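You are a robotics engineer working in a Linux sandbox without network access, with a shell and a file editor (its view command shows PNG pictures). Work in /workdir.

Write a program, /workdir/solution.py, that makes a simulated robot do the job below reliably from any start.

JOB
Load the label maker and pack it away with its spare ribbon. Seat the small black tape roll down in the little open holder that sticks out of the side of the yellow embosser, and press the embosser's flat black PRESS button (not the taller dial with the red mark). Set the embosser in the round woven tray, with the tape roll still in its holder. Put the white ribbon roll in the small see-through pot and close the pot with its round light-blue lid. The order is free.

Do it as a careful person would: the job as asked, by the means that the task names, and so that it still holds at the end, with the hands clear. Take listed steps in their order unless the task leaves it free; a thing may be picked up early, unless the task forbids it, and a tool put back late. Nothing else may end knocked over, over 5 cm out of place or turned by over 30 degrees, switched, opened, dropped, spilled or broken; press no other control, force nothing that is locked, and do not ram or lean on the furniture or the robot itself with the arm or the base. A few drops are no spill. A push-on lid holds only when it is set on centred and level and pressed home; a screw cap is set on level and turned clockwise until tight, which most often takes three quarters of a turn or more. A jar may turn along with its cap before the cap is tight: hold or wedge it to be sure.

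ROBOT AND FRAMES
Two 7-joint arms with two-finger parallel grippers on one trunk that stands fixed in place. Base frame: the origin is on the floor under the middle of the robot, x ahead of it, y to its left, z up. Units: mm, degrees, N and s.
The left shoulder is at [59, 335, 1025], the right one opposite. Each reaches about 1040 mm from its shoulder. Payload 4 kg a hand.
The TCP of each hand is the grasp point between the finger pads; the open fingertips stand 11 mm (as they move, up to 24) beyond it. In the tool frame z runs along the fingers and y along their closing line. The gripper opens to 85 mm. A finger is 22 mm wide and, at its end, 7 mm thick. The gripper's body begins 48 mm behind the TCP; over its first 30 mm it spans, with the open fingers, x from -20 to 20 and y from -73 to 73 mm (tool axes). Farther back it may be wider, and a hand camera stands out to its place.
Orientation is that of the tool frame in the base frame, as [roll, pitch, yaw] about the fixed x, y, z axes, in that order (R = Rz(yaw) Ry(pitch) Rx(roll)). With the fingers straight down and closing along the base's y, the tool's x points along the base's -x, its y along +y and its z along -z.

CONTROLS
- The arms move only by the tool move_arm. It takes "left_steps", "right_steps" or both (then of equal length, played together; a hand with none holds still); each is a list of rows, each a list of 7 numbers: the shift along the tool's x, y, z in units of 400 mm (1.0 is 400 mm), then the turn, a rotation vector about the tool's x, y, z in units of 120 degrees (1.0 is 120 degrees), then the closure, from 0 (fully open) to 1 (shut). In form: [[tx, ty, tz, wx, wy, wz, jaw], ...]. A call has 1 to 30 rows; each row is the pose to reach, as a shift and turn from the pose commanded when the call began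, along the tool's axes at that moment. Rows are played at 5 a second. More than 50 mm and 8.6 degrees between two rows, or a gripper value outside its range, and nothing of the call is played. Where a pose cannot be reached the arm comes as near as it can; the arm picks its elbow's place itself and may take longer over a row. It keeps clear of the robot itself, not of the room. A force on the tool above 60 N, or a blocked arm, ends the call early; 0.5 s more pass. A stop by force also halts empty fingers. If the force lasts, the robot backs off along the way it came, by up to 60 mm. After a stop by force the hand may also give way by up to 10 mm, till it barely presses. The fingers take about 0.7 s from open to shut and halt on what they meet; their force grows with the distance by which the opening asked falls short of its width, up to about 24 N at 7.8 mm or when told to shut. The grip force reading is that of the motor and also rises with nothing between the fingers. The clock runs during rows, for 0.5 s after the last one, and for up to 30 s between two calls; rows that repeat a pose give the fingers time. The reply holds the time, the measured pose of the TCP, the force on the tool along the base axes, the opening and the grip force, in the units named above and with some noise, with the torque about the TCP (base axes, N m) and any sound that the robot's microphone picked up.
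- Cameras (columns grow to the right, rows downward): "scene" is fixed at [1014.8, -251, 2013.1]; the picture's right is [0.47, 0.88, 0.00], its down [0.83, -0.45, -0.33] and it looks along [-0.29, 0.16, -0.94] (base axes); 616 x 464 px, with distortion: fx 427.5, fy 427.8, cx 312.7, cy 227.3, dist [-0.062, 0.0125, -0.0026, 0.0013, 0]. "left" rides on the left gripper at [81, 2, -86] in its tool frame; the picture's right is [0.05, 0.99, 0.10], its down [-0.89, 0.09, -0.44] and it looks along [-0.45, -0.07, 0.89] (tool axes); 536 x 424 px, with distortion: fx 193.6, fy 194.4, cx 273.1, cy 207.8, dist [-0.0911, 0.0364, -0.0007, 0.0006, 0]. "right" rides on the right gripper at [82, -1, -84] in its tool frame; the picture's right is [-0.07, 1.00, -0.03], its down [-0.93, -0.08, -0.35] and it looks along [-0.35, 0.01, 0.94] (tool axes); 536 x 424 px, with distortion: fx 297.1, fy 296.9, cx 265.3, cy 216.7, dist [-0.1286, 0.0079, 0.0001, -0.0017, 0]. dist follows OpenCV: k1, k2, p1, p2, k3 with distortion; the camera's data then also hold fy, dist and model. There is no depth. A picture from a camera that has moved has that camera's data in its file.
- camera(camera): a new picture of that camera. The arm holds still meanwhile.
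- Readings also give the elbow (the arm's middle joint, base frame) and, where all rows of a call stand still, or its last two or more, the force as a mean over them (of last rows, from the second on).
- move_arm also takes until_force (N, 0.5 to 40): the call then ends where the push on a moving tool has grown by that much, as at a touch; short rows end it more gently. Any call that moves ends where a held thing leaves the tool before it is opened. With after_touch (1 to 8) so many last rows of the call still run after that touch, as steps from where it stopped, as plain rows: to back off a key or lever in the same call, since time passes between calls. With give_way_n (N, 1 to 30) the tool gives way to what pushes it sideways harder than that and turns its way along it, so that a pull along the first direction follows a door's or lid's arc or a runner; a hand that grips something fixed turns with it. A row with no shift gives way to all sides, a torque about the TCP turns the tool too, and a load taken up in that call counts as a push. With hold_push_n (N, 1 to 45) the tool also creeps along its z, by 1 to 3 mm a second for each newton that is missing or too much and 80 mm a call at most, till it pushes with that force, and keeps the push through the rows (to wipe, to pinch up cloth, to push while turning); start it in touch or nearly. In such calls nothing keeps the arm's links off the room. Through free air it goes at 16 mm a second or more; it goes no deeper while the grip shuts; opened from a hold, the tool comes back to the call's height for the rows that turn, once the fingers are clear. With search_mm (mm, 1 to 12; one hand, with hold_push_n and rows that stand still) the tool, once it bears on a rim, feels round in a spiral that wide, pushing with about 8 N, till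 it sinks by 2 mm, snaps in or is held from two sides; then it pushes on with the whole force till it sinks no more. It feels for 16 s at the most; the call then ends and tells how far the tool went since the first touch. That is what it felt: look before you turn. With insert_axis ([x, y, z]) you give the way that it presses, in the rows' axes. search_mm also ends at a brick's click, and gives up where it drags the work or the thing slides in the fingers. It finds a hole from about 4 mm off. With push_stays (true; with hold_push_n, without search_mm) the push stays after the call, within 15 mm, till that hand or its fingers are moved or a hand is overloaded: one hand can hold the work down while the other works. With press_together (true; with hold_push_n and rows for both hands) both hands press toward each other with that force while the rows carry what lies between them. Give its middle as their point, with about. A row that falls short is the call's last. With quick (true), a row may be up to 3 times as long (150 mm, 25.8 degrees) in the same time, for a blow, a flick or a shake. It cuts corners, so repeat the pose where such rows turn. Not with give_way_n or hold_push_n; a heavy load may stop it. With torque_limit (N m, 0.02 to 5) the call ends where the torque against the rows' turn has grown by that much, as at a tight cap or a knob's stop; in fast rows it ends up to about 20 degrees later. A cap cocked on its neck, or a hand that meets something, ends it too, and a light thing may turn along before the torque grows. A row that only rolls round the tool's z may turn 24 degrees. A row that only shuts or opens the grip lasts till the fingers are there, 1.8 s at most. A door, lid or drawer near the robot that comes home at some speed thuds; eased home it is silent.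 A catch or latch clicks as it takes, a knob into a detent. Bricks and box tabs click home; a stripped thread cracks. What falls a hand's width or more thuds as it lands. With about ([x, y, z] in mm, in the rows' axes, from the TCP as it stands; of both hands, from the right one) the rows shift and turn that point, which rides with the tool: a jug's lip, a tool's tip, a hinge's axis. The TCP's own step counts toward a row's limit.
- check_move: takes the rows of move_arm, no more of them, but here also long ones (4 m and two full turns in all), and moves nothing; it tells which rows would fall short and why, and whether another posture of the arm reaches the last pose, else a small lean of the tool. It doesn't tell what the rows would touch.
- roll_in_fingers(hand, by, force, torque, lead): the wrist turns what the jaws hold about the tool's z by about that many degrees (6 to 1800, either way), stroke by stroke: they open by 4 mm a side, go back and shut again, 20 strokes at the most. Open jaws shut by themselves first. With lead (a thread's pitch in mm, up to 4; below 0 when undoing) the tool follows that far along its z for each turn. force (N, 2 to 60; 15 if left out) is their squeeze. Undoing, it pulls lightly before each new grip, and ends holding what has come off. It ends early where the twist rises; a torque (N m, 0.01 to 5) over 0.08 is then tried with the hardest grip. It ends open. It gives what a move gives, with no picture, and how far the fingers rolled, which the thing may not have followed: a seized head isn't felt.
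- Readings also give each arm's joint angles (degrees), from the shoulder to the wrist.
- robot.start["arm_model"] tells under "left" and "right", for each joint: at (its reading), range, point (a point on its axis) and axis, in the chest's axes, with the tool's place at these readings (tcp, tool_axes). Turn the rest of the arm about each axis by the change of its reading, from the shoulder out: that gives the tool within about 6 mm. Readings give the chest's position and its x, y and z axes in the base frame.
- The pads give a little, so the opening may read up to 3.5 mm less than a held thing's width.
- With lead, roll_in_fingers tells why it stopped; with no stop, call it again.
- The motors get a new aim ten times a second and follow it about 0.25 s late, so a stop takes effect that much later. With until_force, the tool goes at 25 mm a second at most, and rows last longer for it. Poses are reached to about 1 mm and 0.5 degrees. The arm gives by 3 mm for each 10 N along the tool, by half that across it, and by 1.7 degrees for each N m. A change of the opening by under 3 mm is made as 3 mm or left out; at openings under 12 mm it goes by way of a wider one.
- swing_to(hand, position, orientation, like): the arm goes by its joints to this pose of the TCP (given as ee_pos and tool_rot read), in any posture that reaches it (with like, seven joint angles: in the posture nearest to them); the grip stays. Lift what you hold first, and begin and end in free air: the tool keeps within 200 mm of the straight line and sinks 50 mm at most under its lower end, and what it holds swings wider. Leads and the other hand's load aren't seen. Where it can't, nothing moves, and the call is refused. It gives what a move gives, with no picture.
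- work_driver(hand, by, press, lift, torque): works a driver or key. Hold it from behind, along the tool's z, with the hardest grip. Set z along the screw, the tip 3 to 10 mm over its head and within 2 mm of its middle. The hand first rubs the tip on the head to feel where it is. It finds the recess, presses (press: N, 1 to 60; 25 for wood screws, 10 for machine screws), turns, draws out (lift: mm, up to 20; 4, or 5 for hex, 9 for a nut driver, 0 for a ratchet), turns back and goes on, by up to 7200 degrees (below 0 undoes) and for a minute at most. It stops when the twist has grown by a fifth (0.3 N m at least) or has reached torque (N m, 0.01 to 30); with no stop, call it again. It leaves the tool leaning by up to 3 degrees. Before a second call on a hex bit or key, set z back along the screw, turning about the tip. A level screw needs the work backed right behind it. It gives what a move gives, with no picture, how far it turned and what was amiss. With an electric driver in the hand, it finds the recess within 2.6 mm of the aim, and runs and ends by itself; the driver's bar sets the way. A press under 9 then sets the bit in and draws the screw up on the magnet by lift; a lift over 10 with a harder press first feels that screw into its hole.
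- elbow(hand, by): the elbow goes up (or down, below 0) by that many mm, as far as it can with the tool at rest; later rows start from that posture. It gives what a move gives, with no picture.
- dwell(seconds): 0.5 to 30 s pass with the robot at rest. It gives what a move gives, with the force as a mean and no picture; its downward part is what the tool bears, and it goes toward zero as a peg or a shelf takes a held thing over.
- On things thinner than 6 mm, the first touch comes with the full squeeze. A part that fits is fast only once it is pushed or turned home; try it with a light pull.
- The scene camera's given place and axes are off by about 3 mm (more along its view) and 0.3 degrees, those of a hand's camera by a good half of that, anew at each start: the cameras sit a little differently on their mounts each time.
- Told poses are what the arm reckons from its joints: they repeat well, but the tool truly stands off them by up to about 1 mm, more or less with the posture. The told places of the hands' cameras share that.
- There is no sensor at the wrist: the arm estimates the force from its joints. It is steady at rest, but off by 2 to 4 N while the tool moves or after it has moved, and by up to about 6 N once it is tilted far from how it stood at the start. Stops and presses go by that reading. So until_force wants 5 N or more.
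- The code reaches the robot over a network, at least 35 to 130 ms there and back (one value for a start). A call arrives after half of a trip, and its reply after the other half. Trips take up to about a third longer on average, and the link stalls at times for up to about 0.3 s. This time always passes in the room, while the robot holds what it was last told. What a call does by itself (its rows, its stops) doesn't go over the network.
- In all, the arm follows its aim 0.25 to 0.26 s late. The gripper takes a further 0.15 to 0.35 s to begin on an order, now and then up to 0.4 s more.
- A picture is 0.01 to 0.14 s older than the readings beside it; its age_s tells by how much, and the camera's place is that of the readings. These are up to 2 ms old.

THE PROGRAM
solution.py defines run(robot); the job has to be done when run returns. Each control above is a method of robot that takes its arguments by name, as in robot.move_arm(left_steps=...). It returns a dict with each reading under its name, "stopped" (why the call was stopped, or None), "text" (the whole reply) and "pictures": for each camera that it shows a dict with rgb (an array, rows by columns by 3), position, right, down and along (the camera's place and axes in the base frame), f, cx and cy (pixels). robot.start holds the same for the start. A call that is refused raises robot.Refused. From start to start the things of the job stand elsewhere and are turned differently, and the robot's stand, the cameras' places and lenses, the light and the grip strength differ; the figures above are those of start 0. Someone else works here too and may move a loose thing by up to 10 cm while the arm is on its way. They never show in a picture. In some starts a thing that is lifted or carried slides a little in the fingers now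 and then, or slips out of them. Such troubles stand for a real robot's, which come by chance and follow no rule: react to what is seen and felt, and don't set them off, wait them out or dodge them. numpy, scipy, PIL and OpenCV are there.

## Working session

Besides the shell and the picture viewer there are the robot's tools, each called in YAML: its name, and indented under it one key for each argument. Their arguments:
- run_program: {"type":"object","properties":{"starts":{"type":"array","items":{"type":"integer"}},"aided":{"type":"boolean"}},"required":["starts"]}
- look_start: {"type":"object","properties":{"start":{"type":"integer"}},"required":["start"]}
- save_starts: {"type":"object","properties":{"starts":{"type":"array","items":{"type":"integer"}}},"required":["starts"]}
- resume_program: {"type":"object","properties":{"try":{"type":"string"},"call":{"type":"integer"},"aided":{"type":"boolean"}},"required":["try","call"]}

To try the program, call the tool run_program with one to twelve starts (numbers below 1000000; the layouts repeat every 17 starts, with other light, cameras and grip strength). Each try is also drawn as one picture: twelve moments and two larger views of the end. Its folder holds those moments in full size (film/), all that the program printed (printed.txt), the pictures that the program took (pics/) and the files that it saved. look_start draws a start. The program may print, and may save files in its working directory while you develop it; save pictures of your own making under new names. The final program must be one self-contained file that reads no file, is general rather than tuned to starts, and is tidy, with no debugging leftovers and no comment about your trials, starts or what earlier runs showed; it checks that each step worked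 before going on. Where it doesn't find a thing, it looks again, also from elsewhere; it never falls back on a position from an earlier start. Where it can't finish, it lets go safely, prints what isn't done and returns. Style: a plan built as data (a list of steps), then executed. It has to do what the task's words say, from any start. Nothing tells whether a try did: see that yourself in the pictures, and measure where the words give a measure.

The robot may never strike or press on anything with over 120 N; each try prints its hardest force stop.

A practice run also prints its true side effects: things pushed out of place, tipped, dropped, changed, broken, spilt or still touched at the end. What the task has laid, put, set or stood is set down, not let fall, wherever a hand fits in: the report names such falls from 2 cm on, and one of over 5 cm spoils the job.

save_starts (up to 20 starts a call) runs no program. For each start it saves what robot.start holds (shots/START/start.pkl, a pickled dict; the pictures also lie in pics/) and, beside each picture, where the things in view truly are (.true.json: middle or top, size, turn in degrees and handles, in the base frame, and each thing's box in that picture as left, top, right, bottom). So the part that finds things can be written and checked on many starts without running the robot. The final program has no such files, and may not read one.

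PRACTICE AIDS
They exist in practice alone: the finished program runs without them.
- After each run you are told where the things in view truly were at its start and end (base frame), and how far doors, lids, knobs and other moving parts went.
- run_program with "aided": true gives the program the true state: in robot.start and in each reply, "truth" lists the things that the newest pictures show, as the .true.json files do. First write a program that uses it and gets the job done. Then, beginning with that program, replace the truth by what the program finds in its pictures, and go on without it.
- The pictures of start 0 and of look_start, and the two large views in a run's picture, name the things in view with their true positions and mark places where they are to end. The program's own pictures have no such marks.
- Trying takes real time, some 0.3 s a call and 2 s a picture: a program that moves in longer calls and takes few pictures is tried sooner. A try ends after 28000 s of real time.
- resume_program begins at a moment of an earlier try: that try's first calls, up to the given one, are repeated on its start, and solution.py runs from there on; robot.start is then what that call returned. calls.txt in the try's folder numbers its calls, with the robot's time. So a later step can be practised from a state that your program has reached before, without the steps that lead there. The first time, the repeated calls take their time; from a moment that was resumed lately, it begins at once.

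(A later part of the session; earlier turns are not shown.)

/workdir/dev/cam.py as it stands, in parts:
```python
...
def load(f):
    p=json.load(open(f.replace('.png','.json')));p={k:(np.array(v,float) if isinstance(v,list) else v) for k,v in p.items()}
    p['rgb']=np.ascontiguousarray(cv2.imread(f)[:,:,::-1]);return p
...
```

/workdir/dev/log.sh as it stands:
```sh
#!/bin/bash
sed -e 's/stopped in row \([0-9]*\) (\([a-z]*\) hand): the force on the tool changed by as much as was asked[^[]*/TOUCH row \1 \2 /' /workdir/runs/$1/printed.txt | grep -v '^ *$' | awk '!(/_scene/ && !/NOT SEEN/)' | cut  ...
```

run_program:
  starts: [1,7,12,8,2,4,6,9,10,11]
  aided: true

```text
start 1: the program ran to its end; ended at 216 s after 121 calls; force stops 0; side effects: none; picture: runs/019_start1/film.png
truly, at the start (base frame, mm): embossing tape roll middle [664.0, -14.0, 905.0], turned -80.0 degrees; tape embosser tape bay top [848.0, 5.0, 908.0], turned -5.0 degrees; tape embosser press button middle [784.0, 35.0, 948.0], slid to -0.0 (shut 0.0, open 3.0); tape embosser middle [802.0, -11.0, 922.0], turned -5.0 degrees; seagrass tray middle [774.0, -291.0, 923.0], turned -3.0 degrees; ribbon roll middle [605.0, -9.0, 909.0], turned -93.0 degrees; weaning pot middle [609.0, 341.0, 923.0], turned -18.0 degrees; lid middle [643.0, 180.0, 904.0], turned -111.0 degrees; stain brush middle [716.0, 386.0, 916.0], turned 40.0 degrees
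truly, at the end (base frame, mm): embossing tape roll middle [810.0, -262.0, 921.0], turned -109.0 degrees; tape embosser tape bay top [811.0, -262.0, 914.0], turned 9.0 degrees; tape embosser press button middle [742.0, -248.0, 954.0], slid to -0.0 (shut 0.0, open 3.0); tape embosser middle [770.0, -289.0, 928.0], turned 9.0 degrees; seagrass tray middle [773.0, -288.0, 923.0], turned -3.0 degrees; weaning pot middle [607.0, 340.0, 923.0], turned -22.0 degrees; lid middle [607.0, 340.0, 945.0], turned -45.0 degrees; stain brush middle [716.0, 386.0, 916.0], turned 40.0 degrees; tape embosser size wheel middle [754.0, -327.0, 961.0], turned to 0.0 degrees (shut 0.0, open 180.0); stained shirt middle [709.0, 595.0, 912.0], turned -91.0 degrees
truly, parts that move: tape embosser press button slides from 0 (shut) to 3 (open) mm: -0 at the start, -0 to 3 on the way, -0 at the end; sorting island whites bin turns from 0 (shut) to 38 (open) degrees: -0 at the start, -0 to -0 on the way, -0 at the end; tape embosser size wheel turns from 0 (shut) to 180 (open) degrees: 0 at the start, 0 to 0 on the way, 0 at the end; sorting island darks bin turns from 0 (shut) to 38 (open) degrees: -0 at the start, -0 to -0 on the way, -0 at the end; sorting island colours bin turns from 0 (shut) to 38 (open) degrees: -0 at the start, -0 to -0 on the way, -0 at the end

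start 7: the program ran to its end; ended at 207 s after 123 calls; force stops 0; side effects: none; picture: runs/019_start7/film.png
truly, at the start (base frame, mm): embossing tape roll middle [662.0, 65.0, 907.0], turned -22.0 degrees; tape embosser tape bay top [760.0, 48.0, 910.0], turned 100.0 degrees; tape embosser press button middle [747.0, -21.0, 949.0], slid to -0.0 (shut 0.0, open 3.0); tape embosser middle [787.0, 8.0, 923.0], turned 100.0 degrees; seagrass tray middle [733.0, -245.0, 925.0], turned 97.0 degrees; ribbon roll middle [623.0, 18.0, 911.0], turned -118.0 degrees; weaning pot middle [642.0, 199.0, 924.0], turned -85.0 degrees; lid middle [605.0, 332.0, 905.0], turned -88.0 degrees; tape embosser size wheel middle [825.0, -7.0, 957.0], turned to 0.0 degrees (shut 0.0, open 180.0)
truly, at the end (base frame, mm): embossing tape roll middle [681.0, -193.0, 923.0], turned -108.0 degrees; tape embosser tape bay top [679.0, -194.0, 916.0], turned 109.0 degrees; tape embosser press button middle [677.0, -265.0, 955.0], slid to -0.0 (shut 0.0, open 3.0); tape embosser middle [712.0, -230.0, 929.0], turned 109.0 degrees; seagrass tray middle [733.0, -245.0, 925.0], turned 97.0 degrees; stain brush middle [697.0, 424.0, 918.0], turned -45.0 degrees; lid middle [642.0, 198.0, 947.0], turned -111.0 degrees; stained shirt middle [653.0, 619.0, 913.0], turned -80.0 degrees; tape embosser size wheel middle [752.0, -238.0, 963.0], turned to 0.0 degrees (shut 0.0, open 180.0)
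truly, parts that move: tape embosser press button slides from 0 (shut) to 3 (open) mm: -0 at the start, -0 to 3 on the way, -0 at the end; tape embosser size wheel turns from 0 (shut) to 180 (open) degrees: 0 at the start, 0 to 0 on the way, 0 at the end; sorting island whites bin turns from 0 (shut) to 38 (open) degrees: -0 at the start, -0 to -0 on the way, -0 at the end

start 12: the program ran to its end; ended at 261 s after 129 calls; force stops 0; side effects: none; picture: runs/019_start12/film.png
truly, at the start (base frame, mm): embossing tape roll middle [640.0, -191.0, 909.0], turned 125.0 degrees; tape embosser tape bay top [767.0, -92.0, 912.0], turned -174.0 degrees; tape embosser press button middle [835.0, -110.0, 951.0], slid to -0.0 (shut 0.0, open 3.0); tape embosser middle [809.0, -68.0, 925.0], turned -174.0 degrees; seagrass tray middle [756.0, -421.0, 927.0], turned -85.0 degrees; ribbon roll middle [657.0, 30.0, 913.0], turned -54.0 degrees; weaning pot middle [795.0, 117.0, 926.0], turned 47.0 degrees; lid middle [652.0, 161.0, 908.0], turned -68.0 degrees
truly, at the end (base frame, mm): embossing tape roll middle [730.0, -484.0, 925.0], turned 178.0 degrees; tape embosser tape bay top [732.0, -484.0, 918.0], turned -111.0 degrees; tape embosser press button middle [779.0, -431.0, 957.0], slid to -0.0 (shut 0.0, open 3.0); tape embosser middle [729.0, -435.0, 931.0], turned -111.0 degrees; seagrass tray middle [756.0, -421.0, 927.0], turned -85.0 degrees; ribbon roll middle [661.0, 30.0, 913.0], turned -24.0 degrees; weaning pot middle [795.0, 117.0, 926.0], turned 47.0 degrees; tape embosser size wheel middle [705.0, -403.0, 965.0], turned to 0.0 degrees (shut 0.0, open 180.0); stain brush middle [717.0, 297.0, 920.0], turned 54.0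 degrees; stained shirt middle [737.0, 494.0, 915.0], turned -92.0 degrees; lid middle [652.0, 161.0, 908.0], turned -68.0 degrees
truly, parts that move: tape embosser press button slides from 0 (shut) to 3 (open) mm: -0 at the start, -0 to 3 on the way, -0 at the end; tape embosser size wheel turns from 0 (shut) to 180 (open) degrees: 0 at the start, 0 to 0 on the way, 0 at the end; sorting island whites bin turns from 0 (shut) to 38 (open) degrees: -0 at the start, -0 to -0 on the way, -0 at the end; sorting island darks bin turns from 0 (shut) to 38 (open) degrees: -0 at the start, -0 to -0 on the way, -0 at the end; sorting island colours bin turns from 0 (shut) to 38 (open) degrees: -0 at the start, -0 to -0 on the way, -0 at the end

start 8: the program ran to its end; ended at 207 s after 123 calls; force stops 0; side effects: none; picture: runs/019_start8/film.png
truly, at the start (base frame, mm): embossing tape roll middle [606.0, -128.0, 915.0], turned -47.0 degrees; tape embosser tape bay top [773.0, -149.0, 918.0], turned -28.0 degrees; tape embosser press button middle [726.0, -96.0, 957.0], slid to -0.0 (shut 0.0, open 3.0); tape embosser middle [724.0, -146.0, 931.0], turned -28.0 degrees; seagrass tray middle [698.0, -408.0, 933.0], turned -82.0 degrees; ribbon roll middle [569.0, -187.0, 919.0], turned 113.0 degrees; weaning pot middle [715.0, 219.0, 933.0], turned -127.0 degrees; lid middle [615.0, 121.0, 914.0], turned -123.0 degrees; stain brush middle [576.0, 295.0, 926.0], turned -2.0 degrees; tape embosser size wheel middle [689.0, -167.0, 965.0], turned to 0.0 degrees (shut 0.0, open 180.0)
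truly, at the end (base frame, mm): embossing tape roll middle [750.0, -424.0, 931.0], turned -53.0 degrees; tape embosser tape bay top [749.0, -424.0, 924.0], turned -21.0 degrees; tape embosser press button middle [696.0, -377.0, 964.0], slid to -0.0 (shut 0.0, open 3.0); tape embosser middle [700.0, -427.0, 937.0], turned -21.0 degrees; seagrass tray middle [698.0, -408.0, 933.0], turned -82.0 degrees; weaning pot middle [715.0, 219.0, 933.0], turned -118.0 degrees; stain brush middle [576.0, 295.0, 926.0], turned -2.0 degrees; tape embosser size wheel middle [668.0, -452.0, 971.0], turned to 0.0 degrees (shut 0.0, open 180.0); stained shirt middle [642.0, 535.0, 921.0], turned -86.0 degrees; lid middle [715.0, 219.0, 955.0], turned -111.0 degrees; worn sock middle [809.0, 341.0, 912.0], its own corners [[777.0, 425.0, 912.0], [768.0, 265.0, 912.0], [836.0, 257.0, 912.0], [845.0, 417.0, 912.0]], 100% lying open
truly, parts that move: tape embosser press button slides from 0 (shut) to 3 (open) mm: -0 at the start, -0 to 2.2 on the way, -0 at the end; tape embosser size wheel turns from 0 (shut) to 180 (open) degrees: 0 at the start, 0 to 0 on the way, 0 at the end; sorting island whites bin turns from 0 (shut) to 38 (open) degrees: -0 at the start, -0 to -0 on the way, -0 at the end

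start 2: the program ran to its end; ended at 213 s after 124 calls; force stops 0; side effects: none; picture: runs/019_start2/film.png
truly, at the start (base frame, mm): embossing tape roll middle [621.0, -11.0, 913.0], turned 77.0 degrees; tape embosser tape bay top [754.0, -113.0, 916.0], turned -97.0 degrees; tape embosser press button middle [787.0, -51.0, 955.0], slid to -0.0 (shut 0.0, open 3.0); tape embosser middle [740.0, -66.0, 929.0], turned -97.0 degrees; seagrass tray middle [720.0, -344.0, 931.0], turned 151.0 degrees; ribbon roll middle [568.0, 2.0, 917.0], turned -82.0 degrees; weaning pot middle [706.0, 107.0, 931.0], turned -123.0 degrees; lid middle [604.0, 169.0, 912.0], turned -109.0 degrees; tape embosser size wheel middle [708.0, -41.0, 963.0], turned to 0.0 degrees (shut 0.0, open 180.0)
truly, at the end (base frame, mm): embossing tape roll middle [710.0, -405.0, 929.0], turned 165.0 degrees; tape embosser tape bay top [708.0, -404.0, 922.0], turned -101.0 degrees; tape embosser press button middle [744.0, -344.0, 961.0], slid to -0.0 (shut 0.0, open 3.0); tape embosser middle [696.0, -357.0, 935.0], turned -101.0 degrees; seagrass tray middle [720.0, -342.0, 931.0], turned 151.0 degrees; weaning pot middle [706.0, 106.0, 931.0], turned -126.0 degrees; tape embosser size wheel middle [666.0, -329.0, 969.0], turned to 0.0 degrees (shut 0.0, open 180.0); stain brush middle [662.0, 361.0, 924.0], turned 35.0 degrees; stained shirt middle [688.0, 559.0, 919.0], turned -92.0 degrees; lid middle [706.0, 106.0, 953.0], turned -122.0 degrees
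truly, parts that move: tape embosser press button slides from 0 (shut) to 3 (open) mm: -0 at the start, -0 to 3 on the way, -0 at the end; tape embosser size wheel turns from 0 (shut) to 180 (open) degrees: 0 at the start, 0 to 0 on the way, 0 at the end; sorting island colours bin turns from 0 (shut) to 38 (open) degrees: -0 at the start, -0 to -0 on the way, -0 at the end; sorting island darks bin turns from 0 (shut) to 38 (open) degrees: -0 at the start, -0 to -0 on the way, -0 at the end

start 4: the program ran to its end; ended at 375 s after 197 calls; force stops 0; side effects: none; picture: runs/019_start4/film.png
truly, at the start (base frame, mm): embossing tape roll middle [588.0, -125.0, 906.0], turned 180.0 degrees; tape embosser tape bay top [812.0, -107.0, 909.0], turned -89.0 degrees; tape embosser press button middle [836.0, -41.0, 949.0], slid to -0.0 (shut 0.0, open 3.0); tape embosser middle [791.0, -63.0, 923.0], turned -89.0 degrees; seagrass tray middle [733.0, -300.0, 924.0], turned -94.0 degrees; ribbon roll middle [618.0, 145.0, 910.0], turned 138.0 degrees; weaning pot middle [718.0, 97.0, 924.0], turned 19.0 degrees; lid middle [645.0, 271.0, 905.0], turned -48.0 degrees; stain brush middle [610.0, 397.0, 917.0], turned 20.0 degrees; tape embosser size wheel middle [756.0, -42.0, 956.0], turned to 0.0 degrees (shut 0.0, open 180.0)
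truly, at the end (base frame, mm): embossing tape roll middle [723.0, -346.0, 922.0], turned -54.0 degrees; tape embosser tape bay top [722.0, -346.0, 915.0], turned -91.0 degrees; tape embosser press button middle [748.0, -281.0, 955.0], slid to -0.0 (shut 0.0, open 3.0); tape embosser middle [702.0, -302.0, 929.0], turned -91.0 degrees; seagrass tray middle [717.0, -273.0, 924.0], turned -93.0 degrees; stain brush middle [610.0, 397.0, 917.0], turned 20.0 degrees; tape embosser size wheel middle [668.0, -280.0, 962.0], turned to 0.0 degrees (shut 0.0, open 180.0); stained shirt middle [637.0, 602.0, 913.0], turned -85.0 degrees; worn sock middle [809.0, 471.0, 903.0], its own corners [[771.0, 553.0, 903.0], [774.0, 393.0, 903.0], [843.0, 390.0, 903.0], [840.0, 550.0, 903.0]], 100% lying open
truly, parts that move: tape embosser press button slides from 0 (shut) to 3 (open) mm: -0 at the start, -0 to 3 on the way, -0 at the end; tape embosser size wheel turns from 0 (shut) to 180 (open) degrees: 0 at the start, 0 to 0 on the way, 0 at the end; sorting island colours bin turns from 0 (shut) to 38 (open) degrees: -0 at the start, -0 to -0 on the way, -0 at the end; sorting island darks bin turns from 0 (shut) to 38 (open) degrees: -0 at the start, -0 to -0 on the way, -0 at the end

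start 6: the program ran to its end; ended at 212 s after 131 calls; force stops 0; side effects: none; picture: runs/019_start6/film.png
truly, at the start (base frame, mm): embossing tape roll middle [539.0, 76.0, 912.0], turned 148.0 degrees; tape embosser tape bay top [716.0, 61.0, 915.0], turned 88.0 degrees; tape embosser press button middle [689.0, -4.0, 955.0], slid to -0.0 (shut 0.0, open 3.0); tape embosser middle [735.0, 16.0, 929.0], turned 88.0 degrees; seagrass tray middle [713.0, -256.0, 930.0], turned -104.0 degrees; ribbon roll middle [575.0, 163.0, 916.0], turned 97.0 degrees; weaning pot middle [719.0, 277.0, 930.0], turned 4.0 degrees; lid middle [568.0, 251.0, 911.0], turned -98.0 degrees; stain brush middle [647.0, 382.0, 923.0], turned 17.0 degrees
truly, at the end (base frame, mm): embossing tape roll middle [678.0, -195.0, 928.0], turned 33.0 degrees; tape embosser tape bay top [679.0, -197.0, 921.0], turned 89.0 degrees; tape embosser press button middle [653.0, -262.0, 961.0], slid to -0.0 (shut 0.0, open 3.0); tape embosser middle [698.0, -241.0, 935.0], turned 89.0 degrees; seagrass tray middle [713.0, -256.0, 930.0], turned -103.0 degrees; stain brush middle [647.0, 382.0, 923.0], turned 17.0 degrees; stained shirt middle [612.0, 559.0, 919.0], turned -96.0 degrees; lid middle [720.0, 277.0, 953.0], turned -125.0 degrees; tape embosser size wheel middle [733.0, -263.0, 968.0], turned to 0.0 degrees (shut 0.0, open 180.0); worn sock middle [790.0, 406.0, 910.0], its own corners [[753.0, 489.0, 909.0], [753.0, 328.0, 909.0], [822.0, 324.0, 909.0], [822.0, 485.0, 909.0]], 100% lying open
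truly, parts that move: tape embosser press button slides from 0 (shut) to 3 (open) mm: -0 at the start, -0 to 3 on the way, -0 at the end; tape embosser size wheel turns from 0 (shut) to 180 (open) degrees: 0 at the start, 0 to 0 on the way, 0 at the end; sorting island whites bin turns from 0 (shut) to 38 (open) degrees: -0 at the start, -0 to -0 on the way, -0 at the end; sorting island darks bin turns from 0 (shut) to 38 (open) degrees: -0 at the start, -0 to -0 on the way, -0 at the end; sorting island colours bin turns from 0 (shut) to 38 (open) degrees: -0 at the start, -0 to -0 on the way, -0 at the end

start 9: the program ran to its end; ended at 247 s after 133 calls; force stops 0; side effects: none; picture: runs/019_start9/film.png
truly, at the start (base frame, mm): embossing tape roll middle [657.0, 25.0, 899.0], turned 41.0 degrees; tape embosser tape bay top [779.0, -160.0, 902.0], turned -103.0 degrees; tape embosser press button middle [818.0, -102.0, 941.0], slid to -0.0 (shut 0.0, open 3.0); tape embosser middle [769.0, -112.0, 915.0], turned -103.0 degrees; seagrass tray middle [732.0, -369.0, 917.0], turned -119.0 degrees; ribbon roll middle [656.0, -78.0, 903.0], turned 171.0 degrees; weaning pot middle [792.0, 140.0, 917.0], turned -165.0 degrees
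truly, at the end (base frame, mm): embossing tape roll middle [718.0, -429.0, 915.0], turned 113.0 degrees; tape embosser tape bay top [719.0, -431.0, 908.0], turned -101.0 degrees; tape embosser press button middle [756.0, -371.0, 947.0], slid to -0.0 (shut 0.0, open 3.0); tape embosser middle [707.0, -383.0, 921.0], turned -101.0 degrees; seagrass tray middle [732.0, -368.0, 917.0], turned -119.0 degrees; weaning pot middle [791.0, 140.0, 917.0], turned -167.0 degrees; tape embosser size wheel middle [677.0, -356.0, 955.0], turned to 0.0 degrees (shut 0.0, open 180.0); stain brush middle [777.0, 315.0, 910.0], turned -58.0 degrees; stained shirt middle [773.0, 512.0, 905.0], turned -94.0 degrees
truly, parts that move: tape embosser press button slides from 0 (shut) to 3 (open) mm: -0 at the start, -0 to 3 on the way, -0 at the end; tape embosser size wheel turns from 0 (shut) to 180 (open) degrees: 0 at the start, 0 to 0 on the way, 0 at the end; sorting island whites bin turns from 0 (shut) to 38 (open) degrees: -0 at the start, -0 to -0 on the way, -0 at the end; sorting island darks bin turns from 0 (shut) to 38 (open) degrees: -0 at the start, -0 to -0 on the way, -0 at the end; sorting island colours bin turns from 0 (shut) to 38 (open) degrees: -0 at the start, -0 to -0 on the way, -0 at the end

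start 10: the program ran to its end; ended at 240 s after 137 calls; force stops 0; side effects: none; picture: runs/019_start10/film.png
truly, at the start (base frame, mm): embossing tape roll middle [592.0, 98.0, 906.0], turned -38.0 degrees; tape embosser tape bay top [815.0, 42.0, 909.0], turned -88.0 degrees; tape embosser press button middle [838.0, 109.0, 948.0], slid to -0.0 (shut 0.0, open 3.0); tape embosser middle [794.0, 86.0, 922.0], turned -88.0 degrees; seagrass tray middle [779.0, -288.0, 924.0], turned -80.0 degrees; ribbon roll middle [611.0, 27.0, 910.0], turned -44.0 degrees; weaning pot middle [636.0, 221.0, 924.0], turned 23.0 degrees; lid middle [593.0, 344.0, 905.0], turned -51.0 degrees; stain brush middle [670.0, 427.0, 917.0], turned 18.0 degrees
truly, at the end (base frame, mm): embossing tape roll middle [759.0, -360.0, 922.0], turned -22.0 degrees; tape embosser tape bay top [760.0, -360.0, 915.0], turned -110.0 degrees; tape embosser press button middle [807.0, -307.0, 954.0], slid to -0.0 (shut 0.0, open 3.0); tape embosser middle [757.0, -312.0, 928.0], turned -110.0 degrees; seagrass tray middle [778.0, -288.0, 924.0], turned -80.0 degrees; weaning pot middle [635.0, 222.0, 924.0], turned 24.0 degrees; stain brush middle [670.0, 427.0, 917.0], turned 18.0 degrees; lid middle [635.0, 222.0, 946.0], turned -63.0 degrees; stained shirt middle [643.0, 598.0, 912.0], turned -83.0 degrees; tape embosser size wheel middle [732.0, -279.0, 962.0], turned to 0.0 degrees (shut 0.0, open 180.0)
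truly, parts that move: tape embosser press button slides from 0 (shut) to 3 (open) mm: -0 at the start, -0 to 3 on the way, -0 at the end; tape embosser size wheel turns from 0 (shut) to 180 (open) degrees: 0 at the start, 0 to 0 on the way, 0 at the end; sorting island whites bin turns from 0 (shut) to 38 (open) degrees: -0 at the start, -0 to -0 on the way, -0 at the end; sorting island colours bin turns from 0 (shut) to 38 (open) degrees: -0 at the start, -0 to -0 on the way, -0 at the end

start 11: the program ran to its end; ended at 211 s after 125 calls; force stops 0; side effects: none; picture: runs/019_start11/film.png
truly, at the start (base frame, mm): embossing tape roll middle [793.0, 2.0, 900.0], turned 180.0 degrees; tape embosser tape bay top [825.0, -153.0, 903.0], turned -95.0 degrees; tape embosser press button middle [857.0, -90.0, 942.0], slid to -0.0 (shut 0.0, open 3.0); tape embosser middle [810.0, -107.0, 916.0], turned -95.0 degrees; seagrass tray middle [776.0, -356.0, 918.0], turned -82.0 degrees; ribbon roll middle [655.0, 107.0, 904.0], turned -134.0 degrees; weaning pot middle [763.0, 115.0, 917.0], turned -65.0 degrees; lid middle [634.0, 181.0, 899.0], turned -68.0 degrees; tape embosser size wheel middle [777.0, -82.0, 950.0], turned to 0.0 degrees (shut 0.0, open 180.0)
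truly, at the end (base frame, mm): embossing tape roll middle [764.0, -416.0, 916.0], turned -140.0 degrees; tape embosser tape bay top [765.0, -415.0, 909.0], turned -100.0 degrees; tape embosser press button middle [802.0, -354.0, 948.0], slid to -0.0 (shut 0.0, open 3.0); tape embosser middle [753.0, -368.0, 922.0], turned -100.0 degrees; seagrass tray middle [776.0, -356.0, 918.0], turned -82.0 degrees; tape embosser size wheel middle [723.0, -340.0, 956.0], turned to 0.0 degrees (shut 0.0, open 180.0); stain brush middle [732.0, 377.0, 911.0], turned 17.0 degrees; stained shirt middle [714.0, 536.0, 906.0], turned -96.0 degrees
truly, parts that move: tape embosser press button slides from 0 (shut) to 3 (open) mm: -0 at the start, -0 to 2.2 on the way, -0 at the end; tape embosser size wheel turns from 0 (shut) to 180 (open) degrees: 0 at the start, 0 to 0 on the way, 0 at the end; sorting island whites bin turns from 0 (shut) to 38 (open) degrees: -0 at the start, -0 to -0 on the way, -0 at the end; sorting island colours bin turns from 0 (shut) to 38 (open) degrees: -0 at the start, -0 to -0 on the way, -0 at the end
```

```bash
cd /workdir; cat > dev/sum.sh <<'E'
#!/bin/bash
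for d in /workdir/runs/$1_start*; do r=$(basename $d); echo "== $r $(grep -c 'swing home' $d/printed.txt) swings"; /workdir/dev/log.sh $r | grep -E "Setback|Not done|CRASH|reach|blocked|thud|left the|slid" | cut -c1-200; done
E
chmod +x dev/sum.sh; dev/sum.sh 019; dev/log.sh 019_start12 | sed -n '/pick_up ribbon/,$p'; grep -h "held lean" runs/019*/printed.txt | awk '{$1="";print}' | cut -c1-130 | awk 'NR%2==0'
```

```text
== 019_start1 2 swings
== 019_start10 2 swings
Setback: something is in the way beside the embosser
== 019_start11 2 swings
== 019_start12 2 swings
Setback: the embosser is not where it was
    #103 t207.7  ['left hand out of reach, approached as far as the arm can: row 5 (row 5: joint 1 at its end (1 is at the shoulder); short by 19.0 mm and 0.0 degrees)'] [([774.9, 123.9, 1009.6], [0.6
Setback: the left arm fell short of a pose
    #104 t208.4  ['left hand out of reach, approached as far as the arm can: row 1 (row 1: joint 1 at its end (1 is at the shoulder); short by 11.0 mm and 0.0 degrees)'] [([775.2, 125.7, 1016.4], [-0.
    #109 t218.2  ['left hand out of reach, approached as far as the arm can: row 5 (row 5: joint 1 at its end (1 is at the shoulder); short by 16.0 mm and 0.0 degrees)'] [([777.7, 124.0, 1010.2], [-0.
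Setback: the left arm fell short of a pose
    #110 t219.0  ['left hand out of reach, approached as far as the arm can: row 1 (row 1: joint 1 at its end (1 is at the shoulder); short by 12.0 mm and 0.0 degrees)'] [([777.5, 125.1, 1013.3], [0.5
    #115 t228.8  ['left hand out of reach, approached as far as the arm can: row 5 (row 5: joint 1 at its end (1 is at the shoulder); short by 15.0 mm and 0.0 degrees)'] [([779.4, 123.7, 1009.7], [-0.
Setback: the left arm fell short of a pose
    #116 t229.5  ['left hand out of reach, approached as far as the arm can: row 1 (row 1: joint 1 at its end (1 is at the shoulder); short by 13.0 mm and 0.0 degrees)'] [([778.7, 124.4, 1013.8], [-0.
    #121 t239.3  ['left hand out of reach, approached as far as the arm can: row 5 (row 5: joint 1 at its end (1 is at the shoulder); short by 14.0 mm and 0.0 degrees)'] [([780.5, 123.8, 1008.8], [0.8
Setback: the left arm fell short of a pose
    #122 t240.1  ['left hand out of reach, approached as far as the arm can: row 1 (row 1: joint 1 at its end (1 is at the shoulder); short by 13.0 mm and 0.0 degrees)'] [([780.1, 124.9, 1014.1], [0.9
Not done: the ribbon roll lies in the pot
Not done: the pot is closed with its lid
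== 019_start2 2 swings
== 019_start4 2 swings
== 019_start6 2 swings
Setback: the tape is not between the fingers
== 019_start7 2 swings
== 019_start8 2 swings
== 019_start9 2 swings
    #74 t152.7 stopped in row 5 (left hand): the held thing left the tool; the commanded pose is now the measured one [] [([679.9, 53.3, 1017.2], [-1.0, 0.5, 1.4], 0.0)]
Setback: the left arm fell short of a pose
Setback: the ribbon is not in the fingers
#90 t181.3 pick_up ribbon
    094_left ribbon [658.   30.1 901.4] 0.0 like 1.50 err [ 1.   0.1 -1.6] 0.0 tilt 0
    lower short 0.0 give [ 0.4 -0.3  0.1]
    097_left stands_at ribbon [-0.2  0.2  0. ] 0.90
#98 t195.3 put_in_place ribbon
      ~ ribbon now [711. 147. 991.] (was [657.  30. 903.]) tilt 0
    102_left held lean 21 gap 34.8 drift [0.3 0.4 0. ] offset [ 10.3   0.3 -35.5] true [ 10.5  -1.2 -33.8] tilt 0
    102_left pot [795.5 117.7 901.4] 0.0 like 1.50 err [ 0.5  0.7 -1.6] 0.0 tilt 0
    #103 t207.7  ['left hand out of reach, approached as far as the arm can: row 5 (row 5: joint 1 at its end (1 is at the shoulder); short by 19.0 mm and 0.0 degrees)'] [([774.9, 123.9, 1009.6], [0.6, 0.4, 0.2], 34.8)]
Setback: the left arm fell short of a pose
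#103 t207.7 survey
    #104 t208.4  ['left hand out of reach, approached as far as the arm can: row 1 (row 1: joint 1 at its end (1 is at the shoulder); short by 11.0 mm and 0.0 degrees)'] [([775.2, 125.7, 1016.4], [-0.2, 0.2, 0.1], 34.8)]
      ~ ribbon now [ 424.  408. 1072.] (was [711. 147. 991.]) tilt 4
#106 t212.5 pick_up ribbon
#106 t212.5 put_in_place ribbon
      ~ ribbon now [710. 149. 991.] (was [ 424.  408. 1072.]) tilt 0
    108_left held lean 21 gap 34.8 drift [0.3 0.4 0. ] offset [ 10.3   0.3 -35.5] true [ 11.2  -0.9 -34.1] tilt 0
    108_left pot [795.8 117.8 901.4] 0.0 like 1.50 err [ 0.8  0.8 -1.6] 0.0 tilt 0
    #109 t218.2  ['left hand out of reach, approached as far as the arm can: row 5 (row 5: joint 1 at its end (1 is at the shoulder); short by 16.0 mm and 0.0 degrees)'] [([777.7, 124.0, 1010.2], [-0.4, 0.5, -0.9], 34.8)]
Setback: the left arm fell short of a pose
#109 t218.2 survey
    #110 t219.0  ['left hand out of reach, approached as far as the arm can: row 1 (row 1: joint 1 at its end (1 is at the shoulder); short by 12.0 mm and 0.0 degrees)'] [([777.5, 125.1, 1013.3], [0.5, -0.4, -0.7], 34.8)]
      ~ ribbon now [ 423.  408. 1070.] (was [710. 149. 991.]) tilt 4
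#112 t223.1 pick_up ribbon
#112 t223.1 put_in_place ribbon
      ~ ribbon now [710. 148. 991.] (was [ 423.  408. 1070.]) tilt 1
    114_left held lean 21 gap 34.8 drift [0.3 0.4 0. ] offset [ 10.3   0.3 -35.5] true [ 11.2  -0.5 -34. ] tilt 1
    114_left pot [795.9 117.9 901.4] 0.0 like 1.50 err [ 0.9  0.9 -1.6] 0.0 tilt 0
    #115 t228.8  ['left hand out of reach, approached as far as the arm can: row 5 (row 5: joint 1 at its end (1 is at the shoulder); short by 15.0 mm and 0.0 degrees)'] [([779.4, 123.7, 1009.7], [-0.4, -0.5, -0.5], 34.8)]
Setback: the left arm fell short of a pose
#115 t228.8 survey
    #116 t229.5  ['left hand out of reach, approached as far as the arm can: row 1 (row 1: joint 1 at its end (1 is at the shoulder); short by 13.0 mm and 0.0 degrees)'] [([778.7, 124.4, 1013.8], [-0.5, 0.0, 0.9], 34.8)]
      ~ ribbon now [ 423.  407. 1068.] (was [710. 148. 991.]) tilt 4
#118 t233.6 pick_up ribbon
#118 t233.6 put_in_place ribbon
      ~ ribbon now [711. 148. 991.] (was [ 423.  407. 1068.]) tilt 0
    120_left held lean 21 gap 34.8 drift [0.3 0.4 0. ] offset [ 10.3   0.3 -35.5] true [ 10.5  -0.8 -33.8] tilt 0
    120_left pot [796.  117.8 901.4] 0.0 like 1.50 err [ 1.   0.8 -1.6] 0.0 tilt 0
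    #121 t239.3  ['left hand out of reach, approached as far as the arm can: row 5 (row 5: joint 1 at its end (1 is at the shoulder); short by 14.0 mm and 0.0 degrees)'] [([780.5, 123.8, 1008.8], [0.8, -1.1, -0.4], 34.8)]
Setback: the left arm fell short of a pose
#121 t239.3 set_aside
    #122 t240.1  ['left hand out of reach, approached as far as the arm can: row 1 (row 1: joint 1 at its end (1 is at the shoulder); short by 13.0 mm and 0.0 degrees)'] [([780.1, 124.9, 1014.1], [0.9, -0.3, -0.9], 34.8)]
    lower short 0.0 give [ 2.2 -1.9  0.6]
#128 t260.5 survey
      ~ ribbon now [661.  30. 903.] (was [711. 148. 991.]) tilt 0
Done: the arms are ready
Done: the counter's height is known
Done: the left camera is trued up
Done: the right camera is trued up
Done: the embosser stands in the tray
Done: the tape roll sits in its holder
Done: the PRESS button has been pressed
Not done: the ribbon roll lies in the pot
Not done: the pot is closed with its lid
calls 129
 held lean 15 gap 31.6 drift [0.5 1.5 0. ] offset [ 4.9 2.8 -29.9] true [ 7.4 -0. -28.5] tilt 0
 held lean 3 gap 34.8 drift [0.2 0.7 0. ] offset [ -0.2 0.7 -34.7] true [ 1.6 -0.3 -34.1] tilt 0
 held lean 3 gap 70.4 drift [0.2 0.5 0. ] offset [ -0.2 0.7 -19. ] true [ 1.3 0.1 -18.9] tilt 0
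 held lean 9 gap 31.6 drift [0.1 2.5 0. ] offset [ 1. 1.7 -27.8] true [ 1.7 -0.3 -27.1] tilt 0
 held lean 3 gap 34.4 drift [-0.5 0.9 0. ] offset [ 0.9 0.3 -34.8] true [ 3.4 0.3 -34.4] tilt 0
 held lean 3 gap 69.7 drift [0.5 0.5 0. ] offset [ -0.6 -0. -18.8] true [ 2.6 0.4 -18.6] tilt 0
 held lean 27 gap 31.2 drift [0. 1.8 0. ] offset [ 7.6 2.3 -29.2] true [ 11.3 0.6 -27.3] tilt 0
 held lean 15 gap 34.8 drift [ 0.6 -0.9 0. ] offset [ 6.9 -0.7 -34.5] true [ 8.4 0.4 -34.1] tilt 0
 held lean 15 gap 69.6 drift [ 0.2 -1. 0. ] offset [ 3.9 -0.6 -20. ] true [ 5.4 0.2 -19.4] tilt 0
 held lean 3 gap 31.6 drift [0. 0. 0.] offset [ 0.4 0.2 -27.5] true [ -0.7 0.3 -26.6] tilt 1
 held lean 21 gap 34.8 drift [0.3 0.4 0. ] offset [ 10.3 0.3 -35.5] true [ 11.2 -0.9 -34.1] tilt 0
 held lean 21 gap 34.8 drift [0.3 0.4 0. ] offset [ 10.3 0.3 -35.5] true [ 10.5 -0.8 -33.8] tilt 0
 held lean 3 gap 31.9 drift [0.2 1.6 0. ] offset [ -1.3 2.1 -25.4] true [ 1.3 -0.6 -25. ] tilt 0
 held lean 6 gap 35.0 drift [0.2 0.7 0. ] offset [ 1.8 0.8 -34.6] true [ 1.6 -0.4 -34.8] tilt 0
 held lean 6 gap 69.2 drift [-0.1 1. 0. ] offset [ 0.7 1.2 -20.3] true [ 0.3 -0.1 -19.2] tilt 1
 held lean 3 gap 31.7 drift [0.2 1.4 0. ] offset [ -1. 1.7 -27.1] true [ 0.8 -0.4 -26.1] tilt 0
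 held lean 9 gap 34.6 drift [0.3 0.4 0. ] offset [ 1.3 1.1 -36.7] true [ 1.6 -0.3 -35.4] tilt 0
 held lean 9 gap 70.3 drift [-0.1 1. 0. ] offset [ 0.4 1.5 -20.2] true [ -0. 0. -19.1] tilt 0
 held lean 3 gap 31.5 drift [0. 0. 0.] offset [ -0.2 -0.2 -27.4] true [ 2.1 0.3 -26.4] tilt 1
 held lean 3 gap 34.5 drift [ 0.7 -0.1 0. ] offset [ 0.1 -0.4 -34.2] true [ 1.9 0.7 -33.9] tilt 0
 held lean 3 gap 69.9 drift [ 0.3 -0.6 0. ] offset [ -0.3 -1. -19.1] true [ -0.6 0.9 -18.2] tilt 0
 held lean 9 gap 31.2 drift [0.1 0.5 0. ] offset [ -0.3 -0.9 -30. ] true [ 0.1 0.2 -29.2] tilt 0
 held lean 3 gap 34.8 drift [-0.2 1. 0. ] offset [ 0.7 0.5 -34.7] true [ 1.3 -0.2 -34.8] tilt 0
 held lean 3 gap 69.5 drift [0.2 1. 0. ] offset [ -0.2 0.3 -19.2] true [ 1.4 -0.2 -19.3] tilt 0
 held lean 6 gap 31.5 drift [0.3 2.2 0. ] offset [ -0.7 2.3 -28.2] true [ -0.9 -1.1 -28.6] tilt 0
 held lean 12 gap 34.5 drift [ 0.5 -1.3 0. ] offset [ 3.1 -1.6 -36.2] true [ 4.2 -0.1 -35.2] tilt 1
 held lean 3 gap 69.2 drift [ 0.2 -2. 0. ] offset [ -0.2 -2. -19.2] true [ 0.2 -0.9 -18.6] tilt 0
 held lean 6 gap 31.3 drift [1. 1. 0.] offset [ -1.2 0.8 -29.4] true [ -0.3 -0.2 -31. ] tilt 0
 held lean 18 gap 34.7 drift [ 0.3 -0.4 0. ] offset [ 8.4 -0.7 -34.8] true [ 8.6 0.8 -34.2] tilt 0
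 held lean 18 gap 70.4 drift [ 0.2 -1. 0. ] offset [ 5.6 -0.4 -19.5] true [ 6.4 0.4 -19.3] tilt 0
```

```bash
cd /workdir; dev/log.sh 019_start4 | sed -n '/carry_embosser/,/pick_up tape/p' | cut -c1-190
```

```text
#19 t43.1 carry_embosser
#19 t43.1 inspect tray
    021_right tray [ 734.4 -298.9  899.6] 0.0 like 1.00 err [ 1.4  1.1 -0.4] 0.0 tilt 0
#21 t45.9 inspect embosser
    023_right embosser [791.7 -39.8 899.6] -89.2 like 1.40 err [ 1.1  1.7 -0.4] -0.2 tilt 0
    carry cost 16 Place(foot=array([ 711.4, -292.9,  904.9]), yaw=-90) 66.0
      ~ tray now [ 717. -275.  900.] (was [ 733. -300.  900.]) tilt 0
    026_right embosser [792.5 -40.8 899.6] -89.0 like 0.94 err [ 1.9  0.7 -0.4] 0.0 tilt 0
#26 t57.1 move_embosser
    give [array([ 2.2, 12.3, -0.6]), array([  1.6, -12.8,   0. ])]
    give [array([ 2.8, 13.2, -4.3]), array([  1.7, -11.6,  -2.5])]
    give [array([ 5. , 11.4, -8.3]), array([  0.5, -13.1,  -0.6])]
      ~ embosser now [ 712.8 -294.5  957. ] (was [790.6 -41.5 900. ]) tilt 5
    give [array([ 3. , 13. , -4.9]), array([  1.5, -12.3,  -3.6])]
#37 t81.9 inspect embosser
      ~ embosser now [792.  -39.5 900. ] (was [ 712.8 -294.5  957. ]) tilt 0
    041_right embosser [792.4 -37.3 899.6] -90.2 like 1.48 err [ 0.4  2.2 -0.4] -0.2 tilt 0
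    carry cost 15 Place(foot=array([ 712.5, -292.5,  904.9]), yaw=-100) 66.0
    044_right embosser [793.2 -38.7 899.6] -89.9 like 0.92 err [ 1.2  0.8 -0.4] 0.1 tilt 0
#44 t96.0 move_embosser
    give [array([ 2.2, 12.1, -0.4]), array([  0.7, -13.6,   0.4])]
    give [array([ 3. , 13.2, -4.8]), array([  0.5, -11.7,  -2.5])]
    give [array([ 6.7, 12.3, -6.4]), array([ -0.8, -11.2,  -1.4])]
      ~ embosser now [ 714.1 -291.9  956. ] (was [792.  -39.5 900. ]) tilt 4
    give [array([ 3. , 12.8, -4.6]), array([  1. , -12.3,  -1.8])]
#55 t121.8 inspect embosser
      ~ embosser now [793.  -36.5 900. ] (was [ 714.1 -291.9  956. ]) tilt 0
    059_right embosser [793.2 -34.9 899.6] -90.4 like 1.48 err [ 0.2  1.6 -0.4] -0.4 tilt 0
    carry cost 14 Place(foot=array([ 712.5, -292.5,  904.9]), yaw=-100) 66.0
    062_right embosser [794.3 -36.4 899.6] -90.1 like 0.87 err [ 1.3  0.1 -0.4] -0.1 tilt 0
#62 t136.7 move_embosser
    give [array([ 2.5, 12.5, -0.6]), array([  0.8, -12.6,   0.9])]
    give [array([ 3.4, 13.2, -4.8]), array([  1.2, -11.5,  -1.9])]
    give [array([ 7.1, 12.8, -6.1]), array([ -0.6, -10.8,  -0.5])]
      ~ embosser now [ 714.5 -292.   957. ] (was [793.  -36.5 900. ]) tilt 4
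    give [array([ 3.6, 14.1, -5.1]), array([  1.4, -10.9,  -1.5])]
#73 t161.8 inspect embosser
      ~ embosser now [793.4 -34.5 900. ] (was [ 714.5 -292.   957. ]) tilt 0
    077_right embosser [794.4 -32.  899.6] -90.8 like 1.45 err [ 1.   2.5 -0.4] 0.2 tilt 0
    carry cost 12 Place(foot=array([ 712.5, -292.5,  904.9]), yaw=-100) 66.0
    080_right embosser [795.  -33.5 899.6] -90.5 like 0.96 err [ 1.6  1.  -0.4] 0.5 tilt 0
#80 t176.8 move_embosser
    give [array([ 2.2, 12.1,  0.3]), array([  0.8, -13.1,   0.5])]
    give [array([ 2.9, 13.5, -3.7]), array([  1.3, -11.6,  -2.7])]
    give [array([ 6.8, 12. , -6.1]), array([ -1.4, -11.6,  -0.7])]
      ~ embosser now [ 713.5 -293.   955. ] (was [793.4 -34.5 900. ]) tilt 5
    give [array([ 3. , 12.7, -3.5]), array([  0.9, -12.3,  -2. ])]
#91 t203.3 inspect embosser
      ~ embosser now [794.4 -31.5 900. ] (was [ 713.5 -293.   955. ]) tilt 0
    095_right embosser [794.9 -29.6 899.6] -91.0 like 1.45 err [ 0.5  1.9 -0.4] -0.0 tilt 0
#95 t210.3 survey
#97 t215.0 carry_embosser
#97 t215.0 inspect tray
    099_right tray [ 719.3 -272.4  899.6] 0.0 like 0.64 err [ 2.3  2.6 -0.4] 0.0 tilt 0
#99 t218.4 inspect embosser
    101_right embosser [794.8 -29.6 899.6] -91.1 like 1.48 err [ 0.5  1.9 -0.4] -0.1 tilt 0
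    carry cost 11 Place(foot=array([ 702.1, -280.6,  904.9]), yaw=-90) 66.0
    104_right embosser [796.2 -30.9 899.6] -90.9 like 0.94 err [ 1.8  0.6 -0.4] 0.1 tilt 0
#104 t229.5 move_embosser
    give [array([ 1.8, 12.4, -0.3]), array([  1.1, -12.9,   0.5])]
    give [array([ 2.7, 12.8, -4.6]), array([  1.4, -12.3,  -2.3])]
    give [array([ 4.5, 11.8, -7.2]), array([  0.7, -13. ,   0.3])]
      ~ embosser now [ 703.8 -282.5  957. ] (was [794.4 -31.5 900. ]) tilt 4
#114 t250.8 inspect embosser
    118_right embosser [ 703.6 -278.3  904.9] -90.8 like 1.40 err [ 1.2  2.2 -1.1] 0.2 tilt 0
#118 t259.5 pick_up tape
```

```bash
cd /workdir; python - <<'E'
import json,numpy as np
for x in json.load(open('runs/019_start12/log.json')):
    if x['kind']=='view' and 'right' not in x['id']: print(x['id'],x['joints'],np.round(x['pose'][0]))
E
grep -A1 "#103 t207.7  " runs/019_start12/printed.txt | cut -c1-400; dev/log.sh 019_start9 | sed -n '/pick_up ribbon/,/pick_up lid/p'; dev/log.sh 019_start10 | sed -n '/carry_embosser/,/pick_up tape/p';  dev/log.sh 019_start12 | sed -n '/carry_embosser/,/pick_up tape/p'
```

```text
003_scene [-7.4, -9.6, 9.8, 108.4, -6.7, 57.4, 19.8] [ 420.  410. 1110.]
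010_scene [-8.8, -9.6, 9.0, 108.6, -7.4, 57.3, 20.8] [ 420.  410. 1110.]
012_left [16.1, 19.3, -12.9, 91.8, 6.5, 47.5, -4.6] [ 550.   94. 1026.]
014_left [20.8, 38.5, -10.9, 59.9, 8.7, 60.3, -4.5] [ 676.   29. 1026.]
029_scene [-7.1, -9.6, 10.1, 108.5, -6.9, 57.2, 20.0] [ 421.  409. 1110.]
094_left [155.5, -45.7, 105.1, 78.2, 39.8, 67.2, 10.8] [ 608.  117. 1026.]
097_left [170.8, -55.9, 114.4, 70.8, 47.4, 61.1, 6.0] [657.  32. 938.]
102_left [167.9, -46.6, 120.4, 63.4, 47.4, 69.3, -24.1] [ 709.  149. 1026.]
106_scene [96.0, -49.5, 47.3, 109.6, 54.2, 89.0, -47.7] [ 420.  409. 1108.]
108_left [163.8, -58.1, 93.9, 63.6, 70.8, 82.8, -32.9] [ 708.  150. 1027.]
112_scene [96.2, -50.2, 46.5, 110.5, 54.9, 89.3, -49.2] [ 419.  408. 1107.]
114_left [163.4, -58.3, 93.1, 64.4, 71.5, 82.5, -33.7] [ 708.  149. 1027.]
118_scene [96.1, -50.3, 46.6, 111.0, 55.0, 88.8, -49.2] [ 419.  408. 1104.]
120_left [163.7, -58.3, 93.5, 64.0, 71.3, 82.6, -33.5] [ 709.  150. 1026.]
129_scene [94.9, -50.0, 46.8, 111.8, 54.5, 87.3, -49.0] [ 417.  407. 1102.]
    #103 t207.7  ['left hand out of reach, approached as far as the arm can: row 5 (row 5: joint 1 at its end (1 is at the shoulder); short by 19.0 mm and 0.0 degrees)'] [([774.9, 123.9, 1009.6], [0.6, 0.4, 0.2], 34.8)]
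Setback: the left arm fell short of a pose
#64 t132.5 pick_up ribbon
    068_left ribbon [656.4 -78.5 892.6] 0.0 like 1.50 err [ 0.4 -0.5 -0.4] 0.0 tilt 0
    lower short 0.0 give [-0.6 -0.4 -0. ]
    071_left stands_at ribbon [ 0.4 -0.2  0. ] 0.94
#72 t149.2 put_in_place ribbon
    #74 t152.7 stopped in row 5 (left hand): the held thing left the tool; the commanded pose is now the measured one [] [([679.9, 53.3, 1017.2], [-1.0, 0.5, 1.4], 0.0)]
Setback: the left arm fell short of a pose
#74 t152.7 survey
      ~ ribbon now [665.   1. 893.] (was [656. -78. 893.]) tilt 0
#76 t156.6 pick_up ribbon
#76 t156.6 put_in_place ribbon
    078_left held lean 18 gap 0.0 drift [15.9 -6.   0. ] offset [ -6.9  -5.4 -40.6] true [  34.4 -170.1 -119.7] tilt 0
Setback: the ribbon is not in the fingers
#79 t163.7 survey
#81 t167.4 pick_up ribbon
    083_left ribbon [664.4  -0.2 892.6] 0.0 like 1.42 err [-0.6 -1.2 -0.4] 0.0 tilt 0
    lower short 0.0 give [ 0.5  0.  -0.8]
    086_left stands_at ribbon [ 0.4 -0.   0. ] 0.97
#87 t180.4 put_in_place ribbon
      ~ ribbon now [706. 166. 982.] (was [665.   1. 893.]) tilt 0
    090_left held lean 18 gap 34.7 drift [ 0.3 -0.4  0. ] offset [  8.4  -0.7 -34.8] true [  8.6   0.8 -34.2] tilt 0
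    090_left pot [791.8 139.5 892.6] -0.0 like 1.50 err [-0.2 -0.5 -0.4] -0.0 tilt 0
    lower short 0.0 give [ 0.4 -0.2 -0.9]
      ~ ribbon now [792. 141. 951.] (was [706. 166. 982.]) tilt 1
    093_left held lean 18 gap 34.5 drift [-0.4 -0.3  0. ] offset [  9.   -0.7 -34.6] true [  8.6   0.8 -33.7] tilt 1
    093_left stands_at pot [ 1.3 -0.3  0. ] 0.88
    lower short 0.0 give [ 0.6 -0.1 -0.9]
      ~ ribbon now [793. 137. 897.] (was [792. 141. 951.]) tilt 0
    099_left pot [792.4 139.3 892.6] -0.0 like 1.50 err [ 0.4 -0.7 -0.4] -0.0 tilt 0
    099_left stands_at pot [-0. -0.  0.] 1.00
    099_left ribbon [792.4 139.3 896.6] 0.0 like 0.00 err [-0.6  2.3 -0.4] 0.0 tilt 0
#99 t195.2 pick_up lid
#19 t41.4 carry_embosser
#19 t41.4 inspect tray
    021_right tray [ 780.4 -286.2  899.4] 0.0 like 0.98 err [ 1.4  1.8 -0.6] 0.0 tilt 0
#21 t44.9 inspect embosser
    024_left embosser [794.8 106.8 899.4] -88.2 like 1.48 err [ 1.6 -0.7 -0.6] -0.2 tilt 0
    carry cost 27 Place(foot=array([ 759.7, -279.5,  904.7]), yaw=-110) 66.0
    027_right embosser [793.1 108.4 899.4] -88.1 like 0.83 err [-0.1  1.  -0.6] -0.1 tilt 0
#27 t59.0 move_embosser
    #28 t62.2 TOUCH row 10 right [] [([780.6, 174.3, 954.1], [-1.8, -1.4, -0.4], 0.0), ([786.7, 37.3, 970.9], [-1.7, -2.0, 3.9], 0.0)]
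    #29 t63.6 TOUCH row 4 right [] [([780.9, 174.9, 950.2], [-2.0, -2.2, 0.1], 0.0), ([786.6, 37.4, 970.8], [-0.8, -1.0, 2.3], 0.0)]
Setback: something is in the way beside the embosser
#29 t63.6 survey
      ~ embosser now [769.8  15.5 900. ] (was [793.2 107.5 900. ]) tilt 0
    032_scene embosser NOT SEEN at former place
#32 t70.1 carry_embosser
#32 t70.1 inspect tray
    034_right tray [ 780.3 -286.5  899.4] 0.0 like 1.00 err [ 1.3  1.5 -0.6] 0.0 tilt 0
#34 t73.1 inspect embosser
    037_left embosser [771.3  14.8 899.4] -91.7 like 1.48 err [ 1.6 -0.7 -0.6] 0.3 tilt 0
    carry cost 24 Place(foot=array([ 765.4, -293.9,  904.7]), yaw=-110) 66.0
    040_right embosser [769.7  17.1 899.4] -91.5 like 0.96 err [-0.   1.6 -0.6] 0.5 tilt 0
#40 t85.6 move_embosser
    give [array([ 2.9, 12.6, -0.5]), array([  2.7, -11.6,   0.1])]
    give [array([ 4.2, 13.5, -3.9]), array([  2.9, -10.7,  -2.3])]
    give [array([ 8.3, 12.5, -3.6]), array([-1. , -9.4, -0.6])]
      ~ embosser now [ 766.1 -291.1  959. ] (was [769.8  15.5 900. ]) tilt 3
#50 t108.4 inspect embosser
    054_right embosser [ 764.9 -289.2  904.7] -110.4 like 1.31 err [ 0.5  2.6 -1.3] -0.4 tilt 0
#54 t116.8 pick_up tape
#19 t43.2 carry_embosser
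#19 t43.2 inspect tray
    021_right tray [ 757.  -421.1  901.4] -0.0 like 1.00 err [ 1.  -0.1 -1.6] -0.0 tilt 0
#21 t45.4 inspect embosser
    023_right embosser [830.6 -64.9 901.4] -174.2 like 1.48 err [ 0.3  0.8 -1.6] -0.2 tilt 0
    carry cost 51 Place(foot=array([770.6, -64.9, 901.4]), yaw=np.float64(-144.24255797580042)) 28.0
      ~ embosser now [ 760.4 -102.8  903. ] (was [830.4 -65.8 903. ]) tilt 0
    026_right embosser NOT SEEN [ 760.4 -102.8  903. ]
Setback: the embosser is not where it was
#26 t57.4 survey
#29 t63.0 carry_embosser
#29 t63.0 inspect tray
    031_right tray [ 757.3 -421.2  901.4] -0.0 like 1.00 err [ 1.3 -0.2 -1.6] -0.0 tilt 0
#31 t65.8 inspect embosser
    033_right embosser [ 761.1 -102.4  901.4] -174.0 like 1.50 err [ 0.7  0.3 -1.6] -0.0 tilt 0
    carry cost 47 Place(foot=array([ 761.1, -102.4,  901.4]), yaw=np.float64(-144.01899151568776)) 28.0
    036_right embosser [ 762.7 -103.2  901.4] -174.0 like 0.66 err [ 2.3 -0.4 -1.6] 0.0 tilt 0
#36 t77.4 move_embosser
    give [array([ 2.9, 12.3,  0.3]), array([  3.1, -12.9,  -0.6])]
    give [array([ 3.3, 11.9, -4.2]), array([  3.2, -12.6,  -3.7])]
    give [array([-1.6,  9.3, -5.7]), array([  6.7, -14.7,  -1.6])]
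#45 t95.4 inspect embosser
    049_right embosser [ 761.4 -103.2  901.4] -144.2 like 1.48 err [ 1.   0.2 -1.6] -0.2 tilt 0
    carry cost 39 Place(foot=array([ 736.5, -414.5,  906.7]), yaw=-110) 66.0
    052_right embosser [ 761.1 -105.   901.4] -144.0 like 0.83 err [ 0.7 -1.6 -1.6] 0.0 tilt 0
#52 t113.5 move_embosser
    give [array([10.6, 12.6,  2. ]), array([-6.7, -7.8, -0.2])]
    give [array([10.3, 15.2, -2.8]), array([-4.7, -8.3, -5.6])]
    give [array([10. , 12.9, -6.5]), array([ -2.4, -12.3,  -2.4])]
      ~ embosser now [ 739.1 -415.1  960. ] (was [ 760.4 -103.4  903. ]) tilt 3
#62 t136.3 inspect embosser
    066_right embosser [ 738.1 -414.8  906.7] -111.1 like 1.31 err [ 0.4  0.1 -2.3] -0.1 tilt 0
#66 t145.0 pick_up tape
```

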